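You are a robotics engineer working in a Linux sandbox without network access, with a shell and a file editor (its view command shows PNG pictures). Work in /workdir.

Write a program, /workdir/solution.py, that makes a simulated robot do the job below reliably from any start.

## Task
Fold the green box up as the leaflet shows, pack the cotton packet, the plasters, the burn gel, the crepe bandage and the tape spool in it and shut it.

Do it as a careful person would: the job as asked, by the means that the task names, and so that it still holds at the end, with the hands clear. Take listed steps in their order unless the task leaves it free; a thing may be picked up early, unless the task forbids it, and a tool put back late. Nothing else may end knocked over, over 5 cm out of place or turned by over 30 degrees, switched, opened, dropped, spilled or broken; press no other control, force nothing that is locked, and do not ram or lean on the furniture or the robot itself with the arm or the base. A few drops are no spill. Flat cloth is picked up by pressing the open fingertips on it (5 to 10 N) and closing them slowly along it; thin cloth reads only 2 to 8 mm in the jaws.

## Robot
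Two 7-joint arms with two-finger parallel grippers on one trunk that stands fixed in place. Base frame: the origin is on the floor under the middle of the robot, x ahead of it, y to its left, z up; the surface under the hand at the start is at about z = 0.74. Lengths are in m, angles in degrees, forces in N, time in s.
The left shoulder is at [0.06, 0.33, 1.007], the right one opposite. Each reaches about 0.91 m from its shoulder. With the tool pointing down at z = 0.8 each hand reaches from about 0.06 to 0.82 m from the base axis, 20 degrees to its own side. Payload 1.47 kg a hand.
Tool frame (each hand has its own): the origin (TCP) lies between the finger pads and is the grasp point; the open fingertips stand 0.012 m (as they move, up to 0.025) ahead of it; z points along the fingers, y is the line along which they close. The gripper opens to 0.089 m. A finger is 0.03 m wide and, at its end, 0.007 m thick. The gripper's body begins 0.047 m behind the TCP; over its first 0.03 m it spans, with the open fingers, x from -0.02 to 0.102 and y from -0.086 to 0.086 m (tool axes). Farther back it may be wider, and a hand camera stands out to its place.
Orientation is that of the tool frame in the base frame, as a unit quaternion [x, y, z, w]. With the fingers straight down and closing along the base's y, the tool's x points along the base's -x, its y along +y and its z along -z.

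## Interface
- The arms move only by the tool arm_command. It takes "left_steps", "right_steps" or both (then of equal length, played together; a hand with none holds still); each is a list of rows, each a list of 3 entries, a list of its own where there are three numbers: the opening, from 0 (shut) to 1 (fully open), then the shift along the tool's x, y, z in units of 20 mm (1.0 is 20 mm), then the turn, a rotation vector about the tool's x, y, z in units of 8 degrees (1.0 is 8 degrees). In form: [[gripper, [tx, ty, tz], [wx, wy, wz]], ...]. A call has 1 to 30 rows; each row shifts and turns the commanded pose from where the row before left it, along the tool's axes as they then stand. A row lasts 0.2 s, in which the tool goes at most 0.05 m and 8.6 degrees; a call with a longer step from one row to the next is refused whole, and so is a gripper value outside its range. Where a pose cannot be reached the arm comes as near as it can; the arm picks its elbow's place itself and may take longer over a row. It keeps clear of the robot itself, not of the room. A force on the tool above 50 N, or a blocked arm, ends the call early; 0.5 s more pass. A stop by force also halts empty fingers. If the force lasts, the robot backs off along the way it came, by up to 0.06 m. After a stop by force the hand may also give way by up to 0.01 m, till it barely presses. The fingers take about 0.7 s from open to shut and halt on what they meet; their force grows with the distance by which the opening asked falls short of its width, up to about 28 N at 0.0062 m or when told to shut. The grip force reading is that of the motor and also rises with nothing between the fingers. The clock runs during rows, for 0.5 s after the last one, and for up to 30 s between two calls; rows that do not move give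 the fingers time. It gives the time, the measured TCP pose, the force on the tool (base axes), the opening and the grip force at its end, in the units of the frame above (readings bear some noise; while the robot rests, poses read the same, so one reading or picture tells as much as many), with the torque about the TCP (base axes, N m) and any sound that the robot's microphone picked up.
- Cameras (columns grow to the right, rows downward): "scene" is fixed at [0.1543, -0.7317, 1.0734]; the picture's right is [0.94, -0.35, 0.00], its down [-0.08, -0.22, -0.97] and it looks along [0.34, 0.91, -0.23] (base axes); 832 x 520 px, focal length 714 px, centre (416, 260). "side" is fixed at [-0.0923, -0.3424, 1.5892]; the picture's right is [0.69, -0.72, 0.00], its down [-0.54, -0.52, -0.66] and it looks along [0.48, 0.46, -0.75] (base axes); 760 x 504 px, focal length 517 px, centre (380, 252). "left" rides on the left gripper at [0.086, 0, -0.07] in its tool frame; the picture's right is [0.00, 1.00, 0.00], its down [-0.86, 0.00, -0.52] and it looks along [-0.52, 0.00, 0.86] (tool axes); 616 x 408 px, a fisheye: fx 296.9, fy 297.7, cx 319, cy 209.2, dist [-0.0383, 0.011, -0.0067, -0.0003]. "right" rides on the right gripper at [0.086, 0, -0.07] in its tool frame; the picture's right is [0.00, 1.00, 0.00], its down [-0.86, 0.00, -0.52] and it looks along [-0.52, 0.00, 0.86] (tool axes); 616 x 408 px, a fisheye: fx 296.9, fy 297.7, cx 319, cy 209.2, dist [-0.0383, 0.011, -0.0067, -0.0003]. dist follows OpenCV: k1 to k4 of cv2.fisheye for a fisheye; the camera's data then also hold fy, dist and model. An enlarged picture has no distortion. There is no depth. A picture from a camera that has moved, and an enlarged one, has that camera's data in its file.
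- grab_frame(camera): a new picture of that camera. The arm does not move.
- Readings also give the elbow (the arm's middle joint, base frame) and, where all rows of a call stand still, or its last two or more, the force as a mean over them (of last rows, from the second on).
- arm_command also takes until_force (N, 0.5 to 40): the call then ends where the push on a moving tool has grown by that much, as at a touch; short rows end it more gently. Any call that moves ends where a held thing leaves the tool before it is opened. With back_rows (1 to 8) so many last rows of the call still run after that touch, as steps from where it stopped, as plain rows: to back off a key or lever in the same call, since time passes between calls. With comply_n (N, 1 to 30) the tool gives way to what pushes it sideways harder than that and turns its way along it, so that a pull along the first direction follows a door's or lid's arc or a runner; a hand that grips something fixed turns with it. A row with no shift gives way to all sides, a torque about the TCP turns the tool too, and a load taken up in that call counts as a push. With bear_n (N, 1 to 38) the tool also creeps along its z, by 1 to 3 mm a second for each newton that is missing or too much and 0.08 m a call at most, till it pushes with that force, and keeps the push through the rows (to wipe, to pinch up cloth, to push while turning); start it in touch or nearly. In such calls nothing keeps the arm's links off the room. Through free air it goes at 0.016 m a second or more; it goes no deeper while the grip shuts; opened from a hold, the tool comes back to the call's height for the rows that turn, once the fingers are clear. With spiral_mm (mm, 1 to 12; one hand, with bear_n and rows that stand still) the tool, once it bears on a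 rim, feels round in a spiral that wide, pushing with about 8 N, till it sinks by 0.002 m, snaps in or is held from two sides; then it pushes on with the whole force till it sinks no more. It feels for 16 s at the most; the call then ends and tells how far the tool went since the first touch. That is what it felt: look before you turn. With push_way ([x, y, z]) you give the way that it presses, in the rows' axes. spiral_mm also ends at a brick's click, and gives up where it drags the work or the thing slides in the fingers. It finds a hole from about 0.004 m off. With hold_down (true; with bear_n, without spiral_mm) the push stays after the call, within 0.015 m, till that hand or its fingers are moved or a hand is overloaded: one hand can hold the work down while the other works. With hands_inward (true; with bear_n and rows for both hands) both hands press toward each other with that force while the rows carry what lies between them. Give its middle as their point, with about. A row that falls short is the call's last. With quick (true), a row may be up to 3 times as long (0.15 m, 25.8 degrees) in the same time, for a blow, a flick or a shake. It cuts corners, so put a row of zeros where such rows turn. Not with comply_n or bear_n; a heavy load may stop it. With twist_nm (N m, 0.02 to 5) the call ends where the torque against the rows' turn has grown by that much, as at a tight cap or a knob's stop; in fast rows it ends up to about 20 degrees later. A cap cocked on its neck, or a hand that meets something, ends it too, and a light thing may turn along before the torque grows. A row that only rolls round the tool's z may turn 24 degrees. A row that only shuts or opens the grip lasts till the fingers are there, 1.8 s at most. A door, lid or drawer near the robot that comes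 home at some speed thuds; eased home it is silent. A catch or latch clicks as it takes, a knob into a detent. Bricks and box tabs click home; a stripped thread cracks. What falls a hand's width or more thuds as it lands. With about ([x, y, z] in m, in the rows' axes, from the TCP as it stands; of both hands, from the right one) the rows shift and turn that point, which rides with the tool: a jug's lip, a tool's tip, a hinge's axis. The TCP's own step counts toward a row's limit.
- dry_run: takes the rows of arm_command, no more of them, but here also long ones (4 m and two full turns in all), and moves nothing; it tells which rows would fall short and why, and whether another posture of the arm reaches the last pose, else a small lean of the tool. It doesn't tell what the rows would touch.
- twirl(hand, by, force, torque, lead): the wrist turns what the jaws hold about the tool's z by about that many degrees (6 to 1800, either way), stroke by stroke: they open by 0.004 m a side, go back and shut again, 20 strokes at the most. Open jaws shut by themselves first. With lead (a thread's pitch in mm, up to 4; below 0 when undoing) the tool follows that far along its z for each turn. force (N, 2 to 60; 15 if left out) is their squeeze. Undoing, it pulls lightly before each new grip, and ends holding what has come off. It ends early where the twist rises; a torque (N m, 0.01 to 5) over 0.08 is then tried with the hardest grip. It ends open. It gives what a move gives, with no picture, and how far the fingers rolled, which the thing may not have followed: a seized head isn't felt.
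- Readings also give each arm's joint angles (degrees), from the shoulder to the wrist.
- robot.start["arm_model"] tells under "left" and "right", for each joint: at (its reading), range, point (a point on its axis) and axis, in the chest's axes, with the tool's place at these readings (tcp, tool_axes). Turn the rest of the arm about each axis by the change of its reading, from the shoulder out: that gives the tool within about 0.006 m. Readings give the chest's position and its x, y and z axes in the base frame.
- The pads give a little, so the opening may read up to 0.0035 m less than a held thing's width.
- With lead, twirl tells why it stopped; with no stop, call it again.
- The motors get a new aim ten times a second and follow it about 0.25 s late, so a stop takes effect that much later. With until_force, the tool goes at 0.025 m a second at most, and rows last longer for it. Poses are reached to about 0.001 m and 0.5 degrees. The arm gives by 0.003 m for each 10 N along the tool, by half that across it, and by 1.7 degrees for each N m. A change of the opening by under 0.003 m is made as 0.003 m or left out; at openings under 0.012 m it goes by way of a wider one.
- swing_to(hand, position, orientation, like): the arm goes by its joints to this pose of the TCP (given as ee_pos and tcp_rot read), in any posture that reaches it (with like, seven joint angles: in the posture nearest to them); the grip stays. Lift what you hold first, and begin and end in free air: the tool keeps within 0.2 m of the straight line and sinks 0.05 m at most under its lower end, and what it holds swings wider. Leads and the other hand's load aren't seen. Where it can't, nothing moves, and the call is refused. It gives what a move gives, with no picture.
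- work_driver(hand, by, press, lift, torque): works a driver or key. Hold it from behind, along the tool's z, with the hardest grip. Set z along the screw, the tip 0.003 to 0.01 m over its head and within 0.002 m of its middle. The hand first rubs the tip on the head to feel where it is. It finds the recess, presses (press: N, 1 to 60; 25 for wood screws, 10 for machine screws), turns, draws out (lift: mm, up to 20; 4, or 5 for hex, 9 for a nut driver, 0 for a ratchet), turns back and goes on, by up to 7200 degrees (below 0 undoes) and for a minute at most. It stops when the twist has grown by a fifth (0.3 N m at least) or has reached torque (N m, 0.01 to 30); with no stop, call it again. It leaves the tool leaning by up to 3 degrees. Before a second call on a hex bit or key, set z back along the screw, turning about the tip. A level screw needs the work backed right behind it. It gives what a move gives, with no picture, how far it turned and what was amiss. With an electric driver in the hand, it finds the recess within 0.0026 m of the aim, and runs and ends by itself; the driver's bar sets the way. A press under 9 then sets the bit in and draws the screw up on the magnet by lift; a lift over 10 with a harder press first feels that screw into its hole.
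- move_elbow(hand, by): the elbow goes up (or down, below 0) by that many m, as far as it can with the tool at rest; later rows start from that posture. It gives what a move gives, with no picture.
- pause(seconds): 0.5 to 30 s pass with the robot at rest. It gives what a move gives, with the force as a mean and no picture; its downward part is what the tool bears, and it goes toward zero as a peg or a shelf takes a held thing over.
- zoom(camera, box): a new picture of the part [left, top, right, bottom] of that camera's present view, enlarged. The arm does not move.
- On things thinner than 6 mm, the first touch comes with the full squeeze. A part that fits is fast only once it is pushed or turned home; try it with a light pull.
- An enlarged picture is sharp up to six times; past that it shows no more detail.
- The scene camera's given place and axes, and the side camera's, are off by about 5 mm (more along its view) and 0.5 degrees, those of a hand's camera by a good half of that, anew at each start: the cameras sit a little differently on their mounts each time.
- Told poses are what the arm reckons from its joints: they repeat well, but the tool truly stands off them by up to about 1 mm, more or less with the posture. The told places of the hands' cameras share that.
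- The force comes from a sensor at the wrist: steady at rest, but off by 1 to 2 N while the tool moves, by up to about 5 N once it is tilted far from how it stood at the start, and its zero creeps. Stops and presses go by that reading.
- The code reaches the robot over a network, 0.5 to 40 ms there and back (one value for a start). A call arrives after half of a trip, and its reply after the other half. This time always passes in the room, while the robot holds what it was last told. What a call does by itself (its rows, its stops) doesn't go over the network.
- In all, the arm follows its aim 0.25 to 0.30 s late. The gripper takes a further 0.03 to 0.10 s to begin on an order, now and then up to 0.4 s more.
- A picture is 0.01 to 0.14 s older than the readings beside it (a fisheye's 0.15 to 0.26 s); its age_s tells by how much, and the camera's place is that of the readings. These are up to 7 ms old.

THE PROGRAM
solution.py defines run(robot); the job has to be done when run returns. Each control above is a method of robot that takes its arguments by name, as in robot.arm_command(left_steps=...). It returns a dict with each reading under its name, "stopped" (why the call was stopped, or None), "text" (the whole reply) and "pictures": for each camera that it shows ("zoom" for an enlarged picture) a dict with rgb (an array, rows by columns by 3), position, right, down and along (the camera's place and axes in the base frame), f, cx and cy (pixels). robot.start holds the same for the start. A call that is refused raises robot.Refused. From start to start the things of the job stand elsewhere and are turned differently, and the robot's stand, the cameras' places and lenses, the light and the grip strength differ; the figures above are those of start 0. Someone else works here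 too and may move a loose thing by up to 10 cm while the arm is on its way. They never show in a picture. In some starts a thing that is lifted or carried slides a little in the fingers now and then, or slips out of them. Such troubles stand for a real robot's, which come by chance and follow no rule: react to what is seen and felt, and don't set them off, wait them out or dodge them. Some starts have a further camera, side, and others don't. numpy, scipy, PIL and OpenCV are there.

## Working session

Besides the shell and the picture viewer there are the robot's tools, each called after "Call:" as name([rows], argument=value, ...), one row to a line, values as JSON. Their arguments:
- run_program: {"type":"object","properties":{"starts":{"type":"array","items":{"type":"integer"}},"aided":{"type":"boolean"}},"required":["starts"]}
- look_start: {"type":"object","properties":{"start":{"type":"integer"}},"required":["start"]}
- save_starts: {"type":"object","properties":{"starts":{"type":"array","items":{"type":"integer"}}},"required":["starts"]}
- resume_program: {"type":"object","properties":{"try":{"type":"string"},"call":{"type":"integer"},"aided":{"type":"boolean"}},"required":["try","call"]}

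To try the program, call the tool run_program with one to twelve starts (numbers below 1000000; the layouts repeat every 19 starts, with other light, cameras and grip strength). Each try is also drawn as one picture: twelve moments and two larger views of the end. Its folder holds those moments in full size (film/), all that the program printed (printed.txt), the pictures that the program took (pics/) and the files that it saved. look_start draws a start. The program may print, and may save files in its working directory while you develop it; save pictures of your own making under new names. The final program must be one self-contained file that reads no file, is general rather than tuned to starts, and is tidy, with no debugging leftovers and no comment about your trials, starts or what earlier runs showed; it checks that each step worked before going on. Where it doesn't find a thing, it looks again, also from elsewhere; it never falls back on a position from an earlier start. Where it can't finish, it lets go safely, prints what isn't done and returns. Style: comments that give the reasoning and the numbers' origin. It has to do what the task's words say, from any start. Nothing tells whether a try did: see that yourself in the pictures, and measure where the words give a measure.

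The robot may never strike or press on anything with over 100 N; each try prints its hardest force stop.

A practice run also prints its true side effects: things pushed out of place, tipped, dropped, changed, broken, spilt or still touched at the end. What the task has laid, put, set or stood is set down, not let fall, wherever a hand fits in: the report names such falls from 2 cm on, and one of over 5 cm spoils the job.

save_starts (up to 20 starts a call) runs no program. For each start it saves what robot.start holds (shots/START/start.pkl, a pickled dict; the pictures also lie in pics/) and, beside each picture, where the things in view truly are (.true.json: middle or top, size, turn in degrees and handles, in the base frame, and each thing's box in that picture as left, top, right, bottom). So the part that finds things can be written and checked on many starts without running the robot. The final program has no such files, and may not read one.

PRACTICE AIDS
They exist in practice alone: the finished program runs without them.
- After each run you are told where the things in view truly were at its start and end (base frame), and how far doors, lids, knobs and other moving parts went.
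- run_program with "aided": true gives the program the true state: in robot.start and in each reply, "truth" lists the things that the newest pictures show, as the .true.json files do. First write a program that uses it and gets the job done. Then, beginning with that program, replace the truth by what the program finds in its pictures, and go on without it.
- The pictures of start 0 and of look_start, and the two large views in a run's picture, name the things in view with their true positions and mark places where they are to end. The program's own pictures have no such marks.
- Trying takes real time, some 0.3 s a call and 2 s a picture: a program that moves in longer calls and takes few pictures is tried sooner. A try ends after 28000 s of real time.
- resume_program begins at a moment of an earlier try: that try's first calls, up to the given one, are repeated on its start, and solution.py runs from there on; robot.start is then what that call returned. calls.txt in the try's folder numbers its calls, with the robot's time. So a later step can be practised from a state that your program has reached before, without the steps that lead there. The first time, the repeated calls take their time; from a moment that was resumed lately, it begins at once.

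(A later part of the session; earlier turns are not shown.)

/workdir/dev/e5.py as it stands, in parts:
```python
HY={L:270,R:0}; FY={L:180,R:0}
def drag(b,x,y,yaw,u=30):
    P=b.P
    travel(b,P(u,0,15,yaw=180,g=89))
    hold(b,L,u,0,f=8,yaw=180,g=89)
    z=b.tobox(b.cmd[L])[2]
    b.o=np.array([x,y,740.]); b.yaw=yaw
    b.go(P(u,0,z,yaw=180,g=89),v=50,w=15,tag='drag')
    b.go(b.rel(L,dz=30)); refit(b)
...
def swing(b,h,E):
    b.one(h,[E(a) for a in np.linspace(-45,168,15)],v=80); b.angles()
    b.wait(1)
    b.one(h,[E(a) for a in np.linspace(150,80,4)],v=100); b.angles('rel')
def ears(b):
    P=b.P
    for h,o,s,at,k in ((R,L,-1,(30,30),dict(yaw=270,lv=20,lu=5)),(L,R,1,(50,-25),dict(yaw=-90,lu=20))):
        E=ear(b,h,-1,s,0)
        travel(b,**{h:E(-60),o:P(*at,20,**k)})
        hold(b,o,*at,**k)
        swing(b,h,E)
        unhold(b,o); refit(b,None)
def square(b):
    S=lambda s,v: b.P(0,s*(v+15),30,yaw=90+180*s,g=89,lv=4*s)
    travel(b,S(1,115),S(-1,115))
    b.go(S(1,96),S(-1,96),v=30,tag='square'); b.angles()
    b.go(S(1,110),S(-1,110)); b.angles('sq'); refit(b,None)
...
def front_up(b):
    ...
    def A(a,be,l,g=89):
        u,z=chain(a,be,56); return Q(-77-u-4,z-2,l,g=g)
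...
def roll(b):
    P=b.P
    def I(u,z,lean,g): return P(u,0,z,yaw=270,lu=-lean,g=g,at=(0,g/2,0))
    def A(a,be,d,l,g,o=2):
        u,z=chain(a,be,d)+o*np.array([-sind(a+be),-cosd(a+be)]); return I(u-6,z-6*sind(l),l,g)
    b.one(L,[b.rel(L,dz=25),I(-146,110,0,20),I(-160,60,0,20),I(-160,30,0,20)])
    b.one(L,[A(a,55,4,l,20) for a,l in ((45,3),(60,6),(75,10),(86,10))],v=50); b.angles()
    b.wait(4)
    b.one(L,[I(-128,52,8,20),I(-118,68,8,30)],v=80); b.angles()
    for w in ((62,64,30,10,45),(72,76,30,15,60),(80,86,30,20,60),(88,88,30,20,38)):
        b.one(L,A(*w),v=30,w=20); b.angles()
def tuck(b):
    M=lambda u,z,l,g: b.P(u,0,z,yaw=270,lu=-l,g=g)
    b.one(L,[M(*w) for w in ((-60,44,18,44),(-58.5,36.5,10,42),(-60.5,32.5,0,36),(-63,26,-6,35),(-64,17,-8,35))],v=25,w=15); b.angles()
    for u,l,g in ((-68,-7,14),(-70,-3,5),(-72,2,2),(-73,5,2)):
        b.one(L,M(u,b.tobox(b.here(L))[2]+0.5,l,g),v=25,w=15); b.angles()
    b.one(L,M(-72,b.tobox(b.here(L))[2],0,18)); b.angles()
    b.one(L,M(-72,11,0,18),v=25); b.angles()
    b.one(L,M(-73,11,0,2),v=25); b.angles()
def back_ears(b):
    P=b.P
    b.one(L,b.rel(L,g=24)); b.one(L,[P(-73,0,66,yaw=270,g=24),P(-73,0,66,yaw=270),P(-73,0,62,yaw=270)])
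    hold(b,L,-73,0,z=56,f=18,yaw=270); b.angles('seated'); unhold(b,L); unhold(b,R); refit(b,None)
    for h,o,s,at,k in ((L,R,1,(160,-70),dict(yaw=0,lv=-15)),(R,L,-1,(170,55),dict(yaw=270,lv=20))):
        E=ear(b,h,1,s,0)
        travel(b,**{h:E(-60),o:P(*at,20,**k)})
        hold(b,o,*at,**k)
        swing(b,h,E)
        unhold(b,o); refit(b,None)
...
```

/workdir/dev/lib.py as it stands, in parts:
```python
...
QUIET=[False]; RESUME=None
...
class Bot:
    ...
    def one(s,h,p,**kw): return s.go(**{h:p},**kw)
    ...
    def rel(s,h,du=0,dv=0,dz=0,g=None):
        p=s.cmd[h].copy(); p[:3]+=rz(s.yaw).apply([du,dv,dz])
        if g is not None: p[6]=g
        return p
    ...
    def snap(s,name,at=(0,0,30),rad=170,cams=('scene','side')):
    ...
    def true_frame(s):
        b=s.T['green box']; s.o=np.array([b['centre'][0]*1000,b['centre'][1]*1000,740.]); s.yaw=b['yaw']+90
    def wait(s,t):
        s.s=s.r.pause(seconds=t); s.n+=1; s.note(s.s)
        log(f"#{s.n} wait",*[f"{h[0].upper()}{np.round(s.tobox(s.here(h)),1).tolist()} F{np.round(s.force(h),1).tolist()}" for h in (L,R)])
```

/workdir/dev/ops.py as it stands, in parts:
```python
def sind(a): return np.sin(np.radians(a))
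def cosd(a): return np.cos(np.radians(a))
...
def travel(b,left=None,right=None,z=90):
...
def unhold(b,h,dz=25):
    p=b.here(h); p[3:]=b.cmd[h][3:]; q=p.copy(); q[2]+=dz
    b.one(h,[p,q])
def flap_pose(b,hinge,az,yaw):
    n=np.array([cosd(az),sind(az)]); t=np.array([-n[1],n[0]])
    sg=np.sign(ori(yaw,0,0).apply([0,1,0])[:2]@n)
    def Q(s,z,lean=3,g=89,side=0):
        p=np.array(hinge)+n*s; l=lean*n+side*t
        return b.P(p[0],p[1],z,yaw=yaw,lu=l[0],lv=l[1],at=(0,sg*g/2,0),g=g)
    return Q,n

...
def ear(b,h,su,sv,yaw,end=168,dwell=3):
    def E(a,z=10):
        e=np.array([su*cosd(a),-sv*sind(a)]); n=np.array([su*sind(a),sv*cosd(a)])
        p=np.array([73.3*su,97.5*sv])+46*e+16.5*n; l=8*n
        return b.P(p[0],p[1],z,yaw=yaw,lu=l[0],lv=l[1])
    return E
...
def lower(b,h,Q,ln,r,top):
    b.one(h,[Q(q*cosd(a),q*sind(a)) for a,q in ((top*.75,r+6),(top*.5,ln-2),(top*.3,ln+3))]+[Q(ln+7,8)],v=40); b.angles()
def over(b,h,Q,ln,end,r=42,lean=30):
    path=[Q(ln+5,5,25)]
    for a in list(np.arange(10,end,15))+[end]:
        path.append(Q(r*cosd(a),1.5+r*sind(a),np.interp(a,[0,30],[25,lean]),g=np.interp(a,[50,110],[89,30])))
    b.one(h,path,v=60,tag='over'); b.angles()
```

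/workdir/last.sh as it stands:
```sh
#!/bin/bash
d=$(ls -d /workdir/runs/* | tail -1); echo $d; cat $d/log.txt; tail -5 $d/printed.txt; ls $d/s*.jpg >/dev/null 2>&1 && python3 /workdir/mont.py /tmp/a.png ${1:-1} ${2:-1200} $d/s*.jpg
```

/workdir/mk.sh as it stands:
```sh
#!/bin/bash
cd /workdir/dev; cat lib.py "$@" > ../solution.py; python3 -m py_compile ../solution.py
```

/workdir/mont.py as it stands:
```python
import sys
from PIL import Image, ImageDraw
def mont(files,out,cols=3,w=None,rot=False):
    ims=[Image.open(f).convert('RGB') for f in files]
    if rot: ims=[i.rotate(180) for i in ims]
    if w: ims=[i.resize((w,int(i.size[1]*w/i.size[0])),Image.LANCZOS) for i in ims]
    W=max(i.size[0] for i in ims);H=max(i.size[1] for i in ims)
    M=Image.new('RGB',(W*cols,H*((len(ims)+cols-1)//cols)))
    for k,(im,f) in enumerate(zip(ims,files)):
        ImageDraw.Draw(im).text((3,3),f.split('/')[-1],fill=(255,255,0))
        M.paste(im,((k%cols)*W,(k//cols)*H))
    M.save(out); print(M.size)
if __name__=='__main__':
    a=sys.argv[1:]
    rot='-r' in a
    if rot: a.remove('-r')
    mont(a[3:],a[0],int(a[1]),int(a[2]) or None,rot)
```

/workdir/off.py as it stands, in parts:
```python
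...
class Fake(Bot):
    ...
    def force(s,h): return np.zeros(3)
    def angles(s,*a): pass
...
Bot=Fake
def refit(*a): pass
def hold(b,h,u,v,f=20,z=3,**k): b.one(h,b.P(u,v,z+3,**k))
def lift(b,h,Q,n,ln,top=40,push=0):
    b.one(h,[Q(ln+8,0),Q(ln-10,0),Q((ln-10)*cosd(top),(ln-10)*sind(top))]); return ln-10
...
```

View /tmp/a.png

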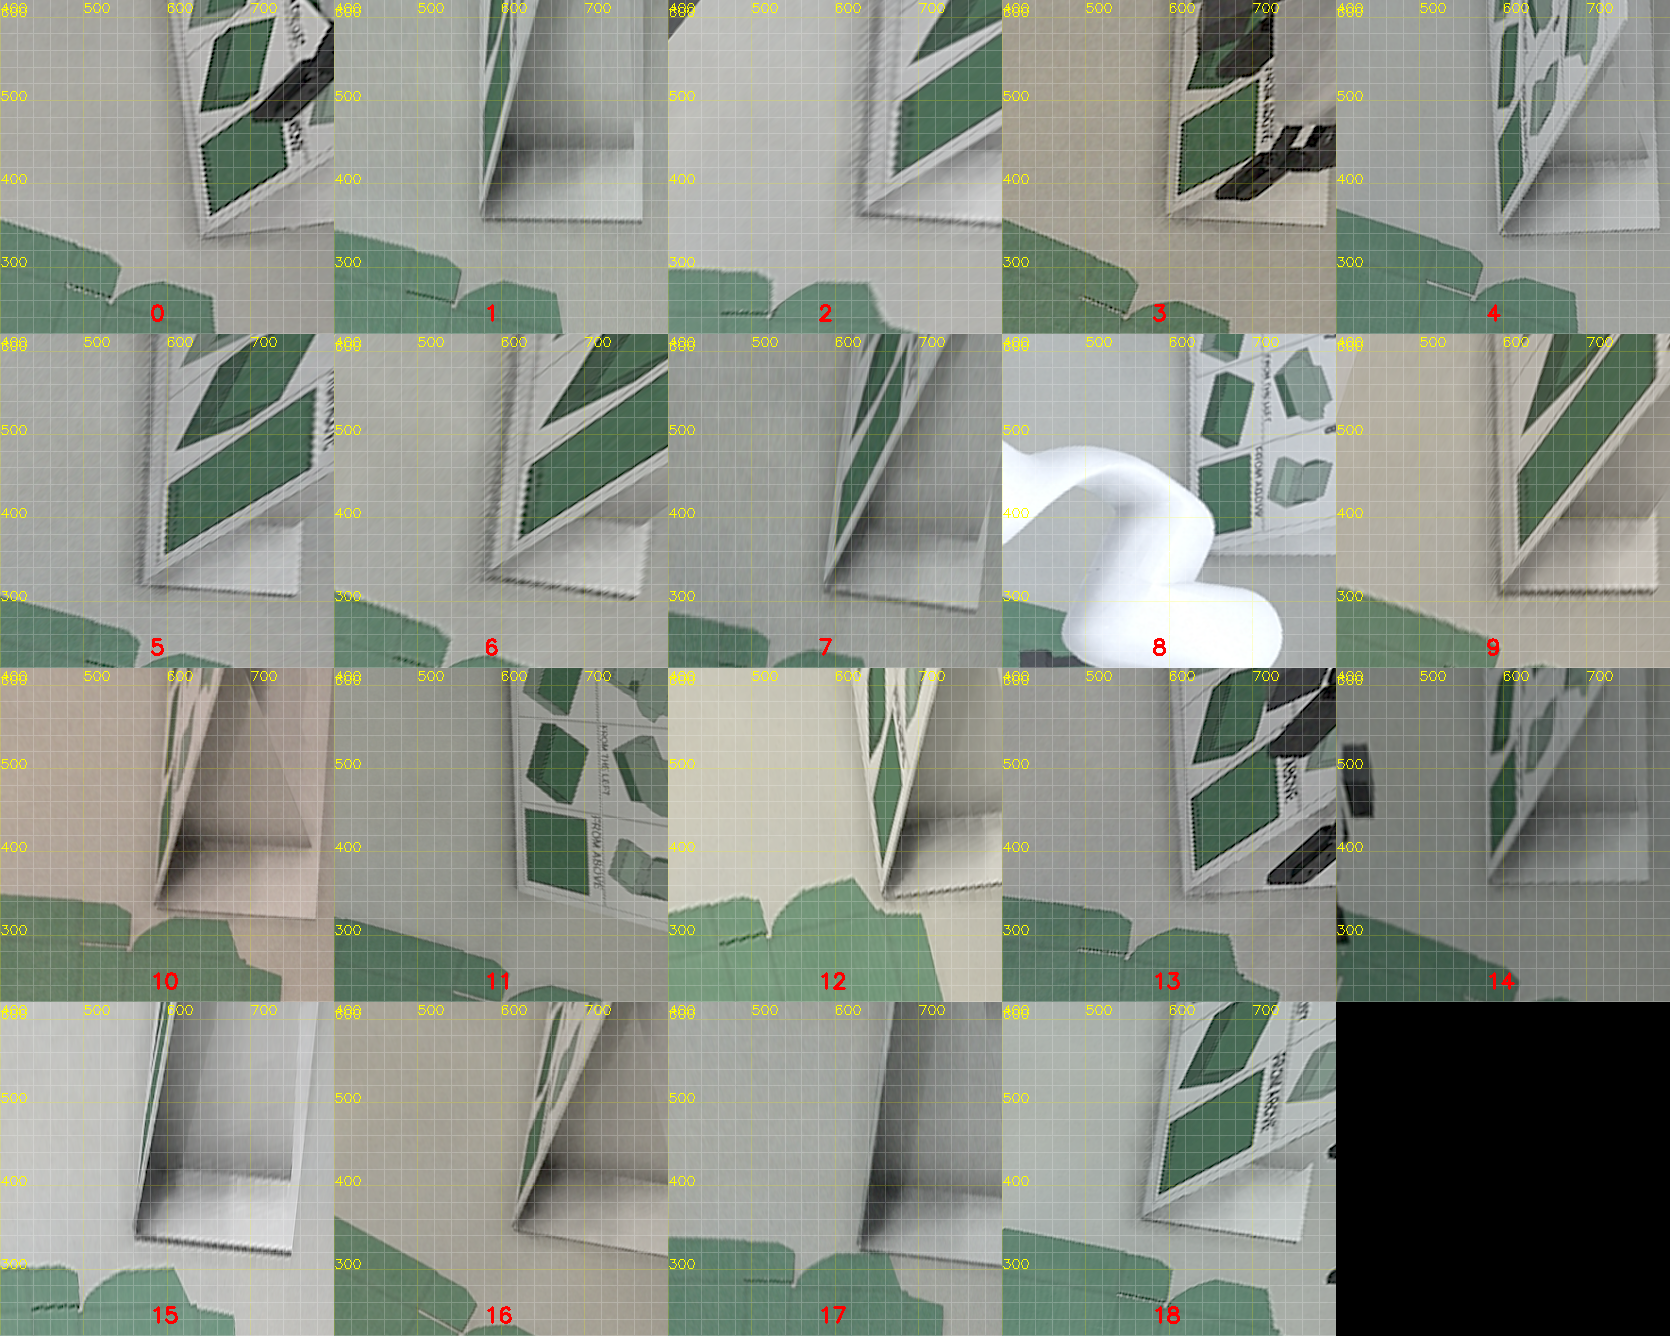

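```bash
cd /workdir && python3 - <<'E'
s=open('dev/e5.py').read()
a=s.index("def back_ears")
s=s[:a]+'''def seat(b):
    P=b.P
    b.one(L,b.rel(L,g=24)); b.one(L,[P(-73,0,66,yaw=270,g=24),P(-73,0,66,yaw=270),P(-73,0,62,yaw=270)])
    hold(b,L,-73,0,z=56,f=22,yaw=270); b.angles('seated'); unhold(b,L); unhold(b,R); refit(b,None)
def slide(b,x,y,yaw):
    P=b.P
    travel(b,P(60,190,130,yaw=180),P(0,-96,32,g=30))
    b.one(R,b.rel(R,g=0))
    b.o=np.array([x,y,740.]); b.yaw=yaw
    b.one(R,P(0,-96,32),v=80,w=15,carry=True); b.one(R,b.rel(R,g=30)); refit(b); b.angles('slid')
def back_ears(b):
    P=b.P
    for h,o,s,at,k in ((L,R,1,(160,-70),dict(yaw=0,lv=-15)),(R,L,-1,(215,45),dict(yaw=270,lv=21))):
        E=ear(b,h,1,s,FY[h])
        travel(b,**{h:E(-60),o:P(*at,20,**k)})
        hold(b,o,*at,f=27,**k)
        swing(b,h,E)
        if h==L: unhold(b,o)
        refit(b,None)
def tray(u,z,a): return 77+(u-77)*cosd(a)+(z-1.5)*sind(a),1.5-(u-77)*sind(a)+(z-1.5)*cosd(a)
def tray_up(b):
    def T(a,d):
        u,z=tray(-78.5+d,33,a); return b.P(u,-15,z,lu=-4,g=89,at=(-15,0,0))
    travel(b,None,T(0,-10))
    for a in (0,10,30,50,70,89):
        b.one(R,[T(max(a-10,0),4),T(a,4)],v=60); b.angles()
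    b.wait(8)
    b.one(R,[T(80,2),T(70,1),T(60,0),T(52,-2),T(52,-25)],v=60); b.angles('up')
def flank(b,u,v,ln,top,end,r,dwell=10,push=10.5,order=(1,-1),z=90):
    P=b.P
    for s in order:
        h,o=(L,R)[::s]
        Q,n=flap_pose(b,(u,v*s),90*s,FY[h])
        k=dict(yaw=HY[o],lv=-21*s); hv=(-55 if o==R else 35)-s*10*(u>0)
        if b.force(o)[2]>15: travel(b,**{h:Q(ln+8,15)},z=z)
        else:
            travel(b,**{h:Q(ln+8,15),o:P(u,hv,20,**k)})
            hold(b,o,u,hv,f=27,**k)
        q=lift(b,h,Q,n,ln,top=top,push=push)
        lower(b,h,Q,ln,q,top)
        over(b,h,Q,ln,end,r=r)
        b.wait(dwell)
        b.one(h,[Q(-20,ln-9,30,g=30),Q(20,ln+10,20,g=30)],v=80); b.angles('rel')
        unhold(b,o); refit(b,None)
def flap(b,end=158,dwell=8):
    P=b.P
    Q,n=flap_pose(b,(272.8,38),0,270)
    k=dict(yaw=60,lu=-5,lv=-20)
    travel(b,Q(54,15),P(195,-38,20,**k))
    hold(b,R,195,-38,f=27,**k)
    q=lift(b,L,Q,n,46,top=48,push=9.5)
    lower(b,L,Q,46,q,48)
    over(b,L,Q,46,end,r=36)
    b.wait(dwell)
    b.one(L,[Q(-20,40,30,g=30),Q(20,58,20,g=30)],v=80); b.angles('rel')
    unhold(b,R); refit(b,None)
def run(robot):
    b=Bot(robot); P=b.P
    QUIET[0]=True
    b.true_frame(); drag(b,400,205,-14); flank(b,0,96.3,54,42,163,42); slide(b,435,175,-7); ears(b); square(b); front_up(b); roll(b); tuck(b); seat(b)
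    slide(b,265,195,-2); back_ears(b); QUIET[0]=False; tray_up(b); b.snap('up',at=(120,0,60),rad=250)
'''
s=s.replace("f=8,yaw=180","f=15,yaw=180")
s=s.replace("""    for w in ((62,64,30,10,45),(72,76,30,15,60),(80,86,30,20,60),(88,88,30,20,38)):
        b.one(L,A(*w),v=30,w=20); b.angles()
""","""    b.one(L,[A(*w) for w in ((62,64,30,10,45),(72,76,30,15,60),(80,86,30,20,60))],v=30,w=20); b.angles()
    b.one(L,A(88,88,30,20,38),v=30)
""")
open('dev/e5.py','w').write(s)
E
./mk.sh ops.py e5.py; python3 off.py 381 213 -17
```

```text
ears:252>swing:243 cl 14 L 444 444 R 579
ears:250>travel:168 cl 59 L 346 451 R 695
ears:251>hold:29 cl 83 L 346 346 R 691
ears:252>swing:243 cl 19 L 247 359 R 691
ears:252>swing:245 cl 19 L 261 357 R 691
ears:253>unhold:180 cl 78 L 261 261 R 691
square:256>travel:168 cl 51 L 262 404 R 695
front_up:273 cl 9 L 332 340 R 667
front_up:273 cl 1 L 333 339 R 667
front_up:276 cl 3 L 282 334 R 667
tuck:290 cl 5 L 255 381 R 667
tuck:292 cl 6 L 373 380 R 667
```

Call:
run_program(starts=[0], aided=true)

```text
start 0: the program crashed; ended at 252 s after 141 calls; force stops 0; side effects: aid box lid is still touched; picture: runs/046_start0/film.png
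truly, at the start (base frame, m): green box middle [0.381, 0.213, 0.741], turned -107.0 degrees; cotton packet middle [0.455, -0.082, 0.761], turned -82.0 degrees; green box inside top [0.383, 0.213, 0.743], turned -107.0 degrees; plasters middle [0.373, -0.172, 0.759], turned -96.0 degrees; burn gel middle [0.265, -0.123, 0.76], turned -86.0 degrees; crepe bandage middle [0.455, -0.178, 0.761], turned -90.0 degrees; tape spool middle [0.358, -0.074, 0.758], turned -90.0 degrees; goods board middle [0.363, -0.124, 0.744], turned -90.0 degrees; green box back wall middle [0.48, 0.183, 0.741], turned to -0.0 degrees (shut 90.0, open 0.0); green box left side middle [0.418, 0.331, 0.741], turned to 0.0 degrees (shut 90.0, open 0.0); green box front wall middle [0.283, 0.244, 0.741], turned to -0.0 degrees (shut 90.0, open 0.0); green box right side middle [0.345, 0.095, 0.741], turned to 0.0 degrees (shut 90.0, open 0.0); green box left back ear middle [0.516, 0.3, 0.741], turned to 0.0 degrees (shut 90.0, open 0.0); green box right back ear middle [0.443, 0.065, 0.741], turned to 0.0 degrees (shut 90.0, open 0.0); green box wall top middle [0.254, 0.253, 0.741], turned to -0.0 degrees (shut 90.0, open 0.0); green box right lid wing middle [0.544, 0.045, 0.741], turned to 0.0 degrees (shut 90.0, open 0.0)
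truly, at the end (base frame, m): green box middle [0.272, 0.199, 0.742], turned -92.0 degrees; cotton packet middle [0.455, -0.082, 0.761], turned -82.0 degrees; green box inside top [0.274, 0.199, 0.743], turned -92.0 degrees; plasters middle [0.373, -0.172, 0.759], turned -96.0 degrees; burn gel middle [0.265, -0.123, 0.76], turned -86.0 degrees; crepe bandage middle [0.455, -0.178, 0.761], turned -90.0 degrees; tape spool middle [0.358, -0.074, 0.758], turned -90.0 degrees; green box lid middle [0.473, 0.191, 0.741], turned to 0.0 degrees (shut 90.0, open 0.0); green box left lid wing middle [0.481, 0.303, 0.742], turned to 0.1 degrees (shut 90.0, open 0.0); green box lid flap middle [0.567, 0.187, 0.741], turned to 0.1 degrees (shut 90.0, open 0.0); green box back wall middle [0.375, 0.195, 0.741], turned to -0.0 degrees (shut 90.0, open 0.0); green box left back ear middle [0.349, 0.264, 0.768], turned to 88.1 degrees (shut 90.0, open 0.0); green box right back ear middle [0.343, 0.129, 0.769], turned to 89.0 degrees (shut 90.0, open 0.0); green box inner wall middle [0.186, 0.203, 0.804], turned to 36.5 degrees (shut 90.0, open 0.0); green box right side middle [0.268, 0.102, 0.768], turned to 89.0 degrees (shut 90.0, open 0.0); green box right lid wing middle [0.472, 0.079, 0.742], turned to 0.2 degrees (shut 90.0, open 0.0)
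truly, parts that move: green box back wall turns from 90 (shut) to 0 (open) degrees: -0 at the start, -1.9 to 0.1 on the way, -0 at the end; green box left side turns from 90 (shut) to 0 (open) degrees: 0 at the start, 0 to 156.4 on the way, 86.7 at the end; green box front wall turns from 90 (shut) to 0 (open) degrees: -0 at the start, -0 to 90.5 on the way, 51.3 at the end; green box right side turns from 90 (shut) to 0 (open) degrees: 0 at the start, 0 to 154.9 on the way, 89 at the end; green box left back ear turns from 90 (shut) to 0 (open) degrees: 0 at the start, -63.9 to 162.4 on the way, 88.1 at the end; green box right back ear turns from 90 (shut) to 0 (open) degrees: 0 at the start, -58.8 to 164.4 on the way, 89 at the end; green box wall top turns from 90 (shut) to 0 (open) degrees: -0 at the start, -0 to 98.8 on the way, 57.2 at the end; green box right lid wing turns from 90 (shut) to 0 (open) degrees: 0 at the start, 0 to 0.2 on the way, 0.2 at the end
Traceback (most recent call last):
  File "solution.py", line 356, in run
    slide(b,265,195,-2); back_ears(b); QUIET[0]=False; tray_up(b); b.snap('up',at=(120,0,60),rad=250)
                                                       ~~~~~~~^^^
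  File "solution.py", line 321, in tray_up
    b.one(R,[T(max(a-10,0),4),T(a,4)],v=60); b.angles()
    ~~~~~^^^^^^^^^^^^^^^^^^^^^^^^^^^^^^^^^^
  File "solution.py", line 110, in one
    def one(s,h,p,**kw): return s.go(**{h:p},**kw)
                                ~~~~^^^^^^^^^^^^^^
  File "solution.py", line 103, in go
    if any('out of reach' in k for k in s.s): raise Stop('reach')
                                              ^^^^^^^^^^^^^^^^^^^
<run_path>.Stop: reach
```

```bash
cd /workdir && ./last.sh
```

```text
/workdir/runs/046_start0
hold left 5 [30.8,0.9,2.6] [-0.6,0,14.4]
#7  t=11.0 L[29.3,0.3,25.1] F[0.1,0,0.2] g88.8/0.1 stopped in row 1 (left hand): the held thing left the tool 
frame [399.8,204.6,740] -14.7
hold right 13 [0,-52.9,2.7] [-0.5,-1.7,25.2]
lift 0 True 42 49 [-1.2,9.9,3.6]
   ==  box [1,2,1] -0.3 0 LS=42
   ==  box [1,2,1] -0.3 0 LS=15
   ==  box [1,1,1] -0.3 0 LBE=-30 LFE=-30 LS=148
   == rel box [1,1,1] -0.3 0 LBE=-35 LFE=-35 LS=93
frame [401,204.6,740] -14.9
hold left 29 [0.7,34.8,7.4] [0.4,-1.2,25.6]
lift 0 True 42 45 [-1.1,-12.8,4.8]
   ==  box [1,3,1] -0.1 0 RS=37
   ==  box [1,3,1] -0.1 0 RS=14
   ==  box [2,5,1] -0.1 0 RBE=-30 RFE=-30 RS=148
   == rel box [2,5,1] -0.1 0 LBE=-35 LFE=-35 LS=93 RBE=-31 RFE=-31 RS=92
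frame [402.8,209,740] -14.6
frame [434.8,176.4,740] -7.0
   == slid box [0,0,2] -0.0 0 LBE=-35 LFE=-35? LS=92 RBE=-31 RFE=-31 RS=90
hold left 48 [31.2,30.2,7.2] [-1.5,-0.1,18.2]
CLEARANCE  14
   ==  box [1,0,1] -0.0 0 RFE=162 RS=84
   == rel box [1,0,1] -0.0 0 LBE=-35 LFE=-35 LS=92 RBE=-31? RFE=89 RS=84
frame [435.8,176.4,740] -7.0
hold right 57 [51,-23.7,3.1] [-0.2,-1.3,19.1]
JOINT 58 left [84.4,8.3,-66.6,151.8,-0.7,24.9,-168.5]
   ==  box [0,1,1] -0.0 0 LFE=164 LS=86
   == rel box [0,1,1] -0.0 0 LBE=-35? LFE=90 LS=85 RBE=-31 RFE=89 RS=84
frame [436.2,177,740] -6.8
   ==  box [0,0,2] -0.2 0 LS=92 RS=92
   == sq box [0,-1,2] -0.2 0 LBE=-35 LFE=89 LS=92 RBE=-31 RFE=89 RS=92
frame [436.2,176.4,740] -7.0
hold right 70 [56.5,-24.2,5.3] [-0.6,0,26]
lift 0 True 32 98 [-6.7,1.1,2.3]
   ==  box [3,2,1] -1.0 0 FW=13 IW=14 WT=20
   ==  box [3,2,1] -1.0 0 FW=0 IW=-0 WT=4
lift 0 True 26 98 [-6.4,1,1.7]
   ==  box [4,2,1] -1.0 0 FW=11 IW=12 WT=19
CLEARANCE  15
CLEARANCE  5
   ==  box [4,2,1] -1.0 0 FW=60 WT=88
CLEARANCE  12
   == rel box [4,2,1] -1.0 0 FW=31 IW=2 LBE=-35? LFE=89 LS=92 RBE=-31 RFE=89 RS=92 WT=50
frame [440,177.8,740] -7.7
   ==  box [0,0,1] -0.3 0 FW=74 IW=2 WT=60
   ==  box [0,0,1] -0.3 0 FW=48 WT=52
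   ==  box [0,0,1] -0.3 0 FW=77 IW=5 WT=82
CLEARANCE  9
   ==  box [0,0,1] -0.3 0 FW=90 IW=58 LFE=90 RFE=90 WT=99
CLEARANCE  12
   ==  box [0,0,1] -0.3 0 
   ==  box [0,0,1] -0.3 0 IW=63 WT=95
   ==  box [0,0,1] -0.3 0 FW=89 IW=66 WT=95
   ==  box [0,0,1] -0.3 0 
   ==  box [-1,0,1] -0.3 0 IW=63 WT=97
   ==  box [-1,0,1] -0.3 0 
   ==  box [-1,0,1] -0.3 0 IW=65 WT=96
hold left 110 [-72.7,-0.1,55.5] [0.2,0,20]
   == seated box [-2,-1,1] 0.7 0 FW=50 IW=46 LBE=-35? LFE=94 LS=91 RBE=-31 RFE=93 RS=91 WT=74
frame [437.8,176.4,740] -7.3
frame [265.2,196.1,740] -2.4
   == slid box [0,0,2] 0.4 0 FW=49 IW=36 LBE=-35? LFE=89 LS=91? RBE=-31 RFE=89 RS=90 WT=57
hold right 122 [161.2,-68.3,2.6] [-0.8,-2.4,27.2]
   ==  box [1,2,2] 0.4 0 LBE=162 LS=88
   == rel box [1,2,2] 0.4 0 FW=49? IW=36? LBE=89 LFE=89? LS=87 RBE=-31 RFE=89? RS=90 WT=57?
frame [266,198,740] -2.4
hold left 131 [216.6,44.3,7.2] [-4,0,31.4]
   ==  box [2,0,2] 0.4 0 RBE=164 RS=86
   == rel box [2,0,2] 0.4 0 FW=49? IW=36? LBE=88 LFE=89? LS=87? RBE=89 RFE=89 RS=85 WT=57?
frame [267.6,198.1,740] -2.2
#136  t=243.2 L[218.7,44.9,7.5] F[4.3,1.6,25.8] g0.0/22.4 R[-105.9,-9.6,43.1] F[-19.1,-3.9,22.4] g89.7/2.1 err[-16.5,5.4,11.1,0.3]  
   ==  box [4,1,1] 0.2 0 FW=28 IW=34 LFE=94 RFE=94 WT=93
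#137  t=245.3 R[-80.3,-13.1,56.3] F[-0.8,-0.3,0.6] g88.8/0.3 err[1.4,1.9,-1.5,0.4]  
   ==  box [4,1,2] 0.2 0 FW=58 IW=40 LFE=89 RFE=89 RS=89 WT=74
#138  t=247.3 R[-52,-13.3,102.2] F[-0.3,0.3,-0.4] g88.8/0.2 err[1.4,1.7,-1.3,0.4]  
   ==  box [4,1,2] 0.2 0 FW=51 IW=36 WT=57
#139  t=249.2 R[-10.3,-13.9,135.6] F[-0.1,0.6,-0.3] g88.8/0.1  
   ==  box [4,1,2] 0.2 0 
#140  t=251.7 R[40,-13.7,152.8] F[-0.3,0.3,0] g88.8/0.0 err[0.1,1.3,-0.8,0.4]  
   ==  box [4,1,2] 0.2 0 
#141  t=252.4 R[44.2,-14.3,153.1] F[-0.4,0.1,-0.6] g88.8/0.1 err[-46.7,0.7,0.6,0.4]  {'right hand out of reach,approached as far as the arm can': 'row 1 (row 1: the arm would meet the other arm; short by 0.004 m and 0.0 degrees)'}
                                ~~~~^^^^^^^^^^^^^^
  File "solution.py", line 103, in go
    if any('out of reach' in k for k in s.s): raise Stop('reach')
                                              ^^^^^^^^^^^^^^^^^^^
<run_path>.Stop: reach
```

```bash
cd /workdir && ls && ls dev && cat dev/lib.py
```

```text
__pycache__
dev
last.sh
mk.sh
mont.py
off.py
pics
res.py
runs
shots
solution.py
start0
tools.py
e1.py
e2.py
e3.py
e4.py
e5.py
lib.py
model.py
ops.py
r.py
import re, numpy as np, json, cv2, time
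from scipy.spatial.transform import Rotation as Rot
L,R='left','right'
DOWN=Rot.from_quat([0,1,0,0])
LOG=open('log.txt','w')
QUIET=[False]; RESUME=None
def log(*a):
    if QUIET[0] and str(a[0]).startswith('#') and 'stop' not in str(a) and 'reach' not in str(a): return
    print(' '.join(map(str,a)).replace(', ',',').replace('-0.0,','0,').replace('.0,',',').replace('.0]',']'),file=LOG,flush=True)
def rz(a): return Rot.from_euler('z',a,degrees=True)
def ori(yaw,tx,ty): return Rot.from_rotvec([tx,ty,0],degrees=True)*rz(yaw)*DOWN
def tipz(g):
    # finger tip ahead of the TCP (mm) at opening g (mm)
    return np.sqrt(55**2-(g/2-9)**2)-29.75
def hand_boxes(g):
    # (lo,hi) in the tool frame from the tips' middle
    d=tipz(g)+47; k=60+26*g/89
    return np.array([[[-15,g/2,-39],[15,g/2+13,0]],[[-15,-g/2-13,-39],[15,-g/2,0]],[[-15,-g/2-35,-60],[15,g/2+35,-30]],[[-17,-k,-105],[17,k,-55]],
        [[-38,-52,-d-110],[38,52,-d]],[[30,-22,-d-60],[102,22,-d-5]],[[-60,-25,-d-85],[0,25,-d-30]],[[-42,-42,-d-230],[42,42,-d-110]]])
GRID=np.array([p for p in np.ndindex(7,7,7) if 0 in p or 6 in p])/6
def clearance(p,q):
    best=1e9
    for a,c in ((p,q),(q,p)):
        A=hand_boxes(a[6]); X=(A[:,:1]+GRID*(A[:,1:]-A[:,:1])).reshape(-1,3)
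        X=ori(*c[3:6]).inv().apply(ori(*a[3:6]).apply(X)+a[:3]-c[:3]); C=hand_boxes(c[6])
        d=np.maximum(C[:,:1]-X,X-C[:,1:]); d=np.linalg.norm(np.maximum(d,0),axis=2)+np.minimum(d.max(2),0)
        best=min(best,d.min())
    return best
class Stop(Exception): pass
class Bot:
    """poses: [x,y,z (mm, middle between the finger tips), yaw, tx, ty (deg), opening (mm)] in base frame"""
    def __init__(s,robot):
        s.r=robot; s.s=robot.start; s.T={}; s.cmd={}; s.n=0; s.la={}; s.lf={L:0,R:0}
        s.note(s.s)
        for h in (L,R): s.cmd[h]=s.measured(h,None)
        s.o=np.array([0,0,740.]); s.yaw=0
        s.cf=open('cmds.txt','w')
        if RESUME:
            for l in RESUME: print(json.dumps(l),file=s.cf,flush=True)
            s.cmd={L:np.array(RESUME[-1][1]),R:np.array(RESUME[-1][2])}
    def note(s,r):
        s.seen=[t['name'] for t in r.get('truth',[])]
        for t in r.get('truth',[]): s.T[t['name']]=t
    def measured(s,h,near):
        Rm=Rot.from_quat(s.s[h+'_tcp_rot']); z=Rm.apply([0,0,1])
        ax=np.cross([0,0,-1],z); n=np.linalg.norm(ax); t=ax/(n+1e-12)*np.degrees(np.arctan2(n,-z[2]))
        yaw=(Rot.from_rotvec(t,degrees=True).inv()*Rm*DOWN.inv()).as_rotvec(degrees=True)[2]
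        if near is None: near=s.s[h+'_joint angles'][6]+150 if h==L else -115-s.s[h+'_joint angles'][6]
        yaw=near+(yaw-near+180)%360-180
        g=np.clip(s.s[h+'_grip_width']*1000,0,89)
        if h in s.cmd: g=s.cmd[h][6]
        elif g<4: g=0
        return np.r_[np.array(s.s[h+'_ee_pos'])*1000+z*tipz(g),yaw,t[:2],g]
    def here(s,h): return s.measured(h,s.cmd[h][3])
    def tcp(s,p):
        Rm=ori(*p[3:6]); return p[:3]-Rm.apply([0,0,tipz(p[6])]),Rm
    def P(s,u,v,z,yaw=0,lu=0,lv=0,g=0,at=(0,0,0)):
        """box frame pose; hand leans (its top) toward +u by lu and +v by lv; 'at' = tool point (from tip middle) put there"""
        B=rz(s.yaw); t=B.apply([-lv,lu,0]); Rm=ori(yaw+s.yaw,t[0],t[1])
        return np.r_[s.o+B.apply([u,v,z])-Rm.apply(at),yaw+s.yaw,t[:2],g]
    def tobox(s,p): return rz(-s.yaw).apply(np.array(p[:3])-s.o)
    def rows(s,h,ps):
        out=[];p0,R0=s.tcp(s.cmd[h])
        for p in ps:
            p1,R1=s.tcp(p)
            out.append([float(np.clip(p[6]/89,0,1)),(R0.inv().apply(p1-p0)/20).tolist(),((R0.inv()*R1).as_rotvec(degrees=True)/8).tolist()])
            p0,R0=p1,R1
        return out
    def go(s,left=None,right=None,v=200,w=40,tag='',carry=False,**kw):
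        before={h:s.cmd[h].copy() for h in (L,R)}
        way={h:np.atleast_2d(np.array(p,float)) for h,p in ((L,left),(R,right)) if p is not None}
        m=max(len(p) for p in way.values())
        way={h:np.vstack([s.cmd[h],p]+[p[-1]]*(m-len(p))) for h,p in way.items()}
        fine={h:[] for h in way}
        for i in range(m):
            n=1
            for h,p in way.items():
                d=p[i+1]-p[i]
                n=max(n,np.linalg.norm(d[:3])/(v*0.2),np.linalg.norm(d[3:6])*1.05/(w*0.2))
            n=int(np.ceil(n-1e-6))
            for h,p in way.items(): fine[h]+=[p[i]+(p[i+1]-p[i])*(k+1)/n for k in range(n)]
        N=len(next(iter(fine.values())))
        cl=min(clearance(*[fine[h][i] if h in fine else s.cmd[h] for h in (L,R)]) for i in range(N))
        if cl<15: log('CLEARANCE',tag,round(cl))
        if cl<0: raise Stop('hands would meet')
        for i in range(0,N,30):
            s.s=s.r.arm_command(**{h+'_steps':s.rows(h,f[i:i+30]) for h,f in fine.items()},**kw); s.n+=1
            s.note(s.s)
            for h,f in fine.items(): s.cmd[h]=f[i:i+30][-1].copy()
            err={h:np.round(np.r_[rz(-s.yaw).apply((s.here(h)-s.cmd[h])[:3]),np.abs((s.here(h)-s.cmd[h])[3:6]).max()],1).tolist() for h in fine}
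            extra={k:x for k,x in s.s.items() if not k.startswith(('left_','right_','chest','left joints','right joints','stopped')) and k not in('text','clock','truth','pictures','stopped','stops so far')}
            log(f"#{s.n} {tag} t={s.s['clock']}",*[f"{h[0].upper()}{np.round(s.tobox(s.here(h)),1).tolist()} F{np.round(s.force(h),1).tolist()} g{s.s[h+'_grip_width']*1000:.1f}/{s.s[h+'_grasp_force']}"+(f" err{err[h]}" if h in err and np.abs(err[h]).max()>1.2 and not s.s['stopped'] else '') for h in (L,R) if h in err or np.abs(s.force(h)-s.lf[h]).max()>3],(s.s['stopped'] or '').replace('the force on the tool changed by as much as was asked','touch').split('; the commanded')[0],extra or '')
            for l in s.s['text'].splitlines():
                if re.search('click|sound|thud|hear',l): log('   SOUND',s.n,l[:150])
            s.lf={h:s.force(h) for h in (L,R)}
            for h in fine:
                q=np.array(s.s[h+'_joint angles']); m=np.minimum(q-[-175,-116,-175,-3,-175,-95,-175],np.array([175,118,175,181,175,178,175])-q)
                if (m<[8,8,8,1.5,8,8,8]).any(): log('JOINT',s.n,h,q.tolist())
            if s.s['stopped'] or 'bear_n' in kw or 'comply_n' in kw:
                for h in fine: s.cmd[h]=s.here(h)
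            if s.s['stopped']: s.cmd={h:s.here(h) for h in (L,R)}
            print(json.dumps([s.s['clock'],s.cmd[L].round(2).tolist(),s.cmd[R].round(2).tolist(),s.s['left_joint angles'],s.s['right_joint angles']]),file=s.cf,flush=True)
            if any('out of reach' in k for k in s.s): raise Stop('reach')
            if s.s['stopped'] and 'until_force' not in kw and 'left the tool' not in s.s['stopped']: raise Stop(s.s['stopped'])
            if s.s['stopped'] and 'left the tool' in s.s['stopped'] and not carry:
                k=i+int(re.search(r'row (\d+)',s.s['stopped']).group(1))-1
                return s.go(**{h:fine[h][k:] if h in fine else before[h] for h in (L,R)},v=max(v,50),w=w,tag=tag)
            if s.s['stopped']: return False
        return True
    def one(s,h,p,**kw): return s.go(**{h:p},**kw)
    def force(s,h): return rz(-s.yaw).apply(s.s[h+'_force'])
    def rel(s,h,du=0,dv=0,dz=0,g=None):
        p=s.cmd[h].copy(); p[:3]+=rz(s.yaw).apply([du,dv,dz])
        if g is not None: p[6]=g
        return p
    def pic(s,c):
        r=s.r.grab_frame(camera=c); s.n+=1; s.note(r); return r['pictures'][c]
    def zoom(s,c,box):
        r=s.r.zoom(camera=c,box=[int(b) for b in box]); s.n+=1; s.note(r); return r['pictures']['zoom']
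    def snap(s,name,at=(0,0,30),rad=170,cams=('scene','side')):
        ims=[]
        if not hasattr(s,'fix'): s.fix={}; s.k=0
        for c in cams:
            if c in (L,R): ims.append(s.pic(c)['rgb'][::-1,::-1]); continue
            if c not in s.fix: s.fix[c]=s.r.start['pictures'].get(c) or s.pic(c)
            p=s.fix[c]; d=(s.o+rz(s.yaw).apply(at))/1000-p['position']; z=d@p['along']
            x,y=p['cx']+p['f']*(d@p['right'])/z,p['cy']+p['f']*(d@p['down'])/z; q=p['f']*rad/1000/z
            H,W=p['rgb'].shape[:2]
            ims.append(s.zoom(c,[max(x-q,0),max(y-q*.7,0),min(x+q,W),min(y+q*.7,H)])['rgb'])
        im=np.hstack([cv2.resize(i,(int(i.shape[1]*400/i.shape[0]),400),interpolation=cv2.INTER_AREA) for i in ims])
        s.k+=1
        cv2.imwrite(f's{s.k:02d}_{name}.jpg',((im[...,::-1]/255.)**0.65*255).astype(np.uint8))
        s.angles(name)
    def angles(s,tag=''):
        ab=lambda n:''.join(w[0] for w in n.split()[2:]).upper() if n!='green box lid' else 'LID'
        b=s.T.get('green box')
        if b: log('   ==',tag,'box',np.round(s.tobox(np.array(b['centre'])*1000)).tolist(),round(b['yaw']+90-s.yaw,1),b['tilt'],' '.join(f"{ab(n)}={t['now']:.0f}"+('' if n in s.seen else '?') for n,t in sorted(s.T.items()) if 'now' in t and (abs(t['now']-s.la.get(n,0))>0.6 or tag and abs(t['now'])>1.5)))
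        s.la={n:t['now'] for n,t in s.T.items() if 'now' in t}
    def true_frame(s):
        b=s.T['green box']; s.o=np.array([b['centre'][0]*1000,b['centre'][1]*1000,740.]); s.yaw=b['yaw']+90
    def wait(s,t):
        s.s=s.r.pause(seconds=t); s.n+=1; s.note(s.s)
        log(f"#{s.n} wait",*[f"{h[0].upper()}{np.round(s.tobox(s.here(h)),1).tolist()} F{np.round(s.force(h),1).tolist()}" for h in (L,R)])
```

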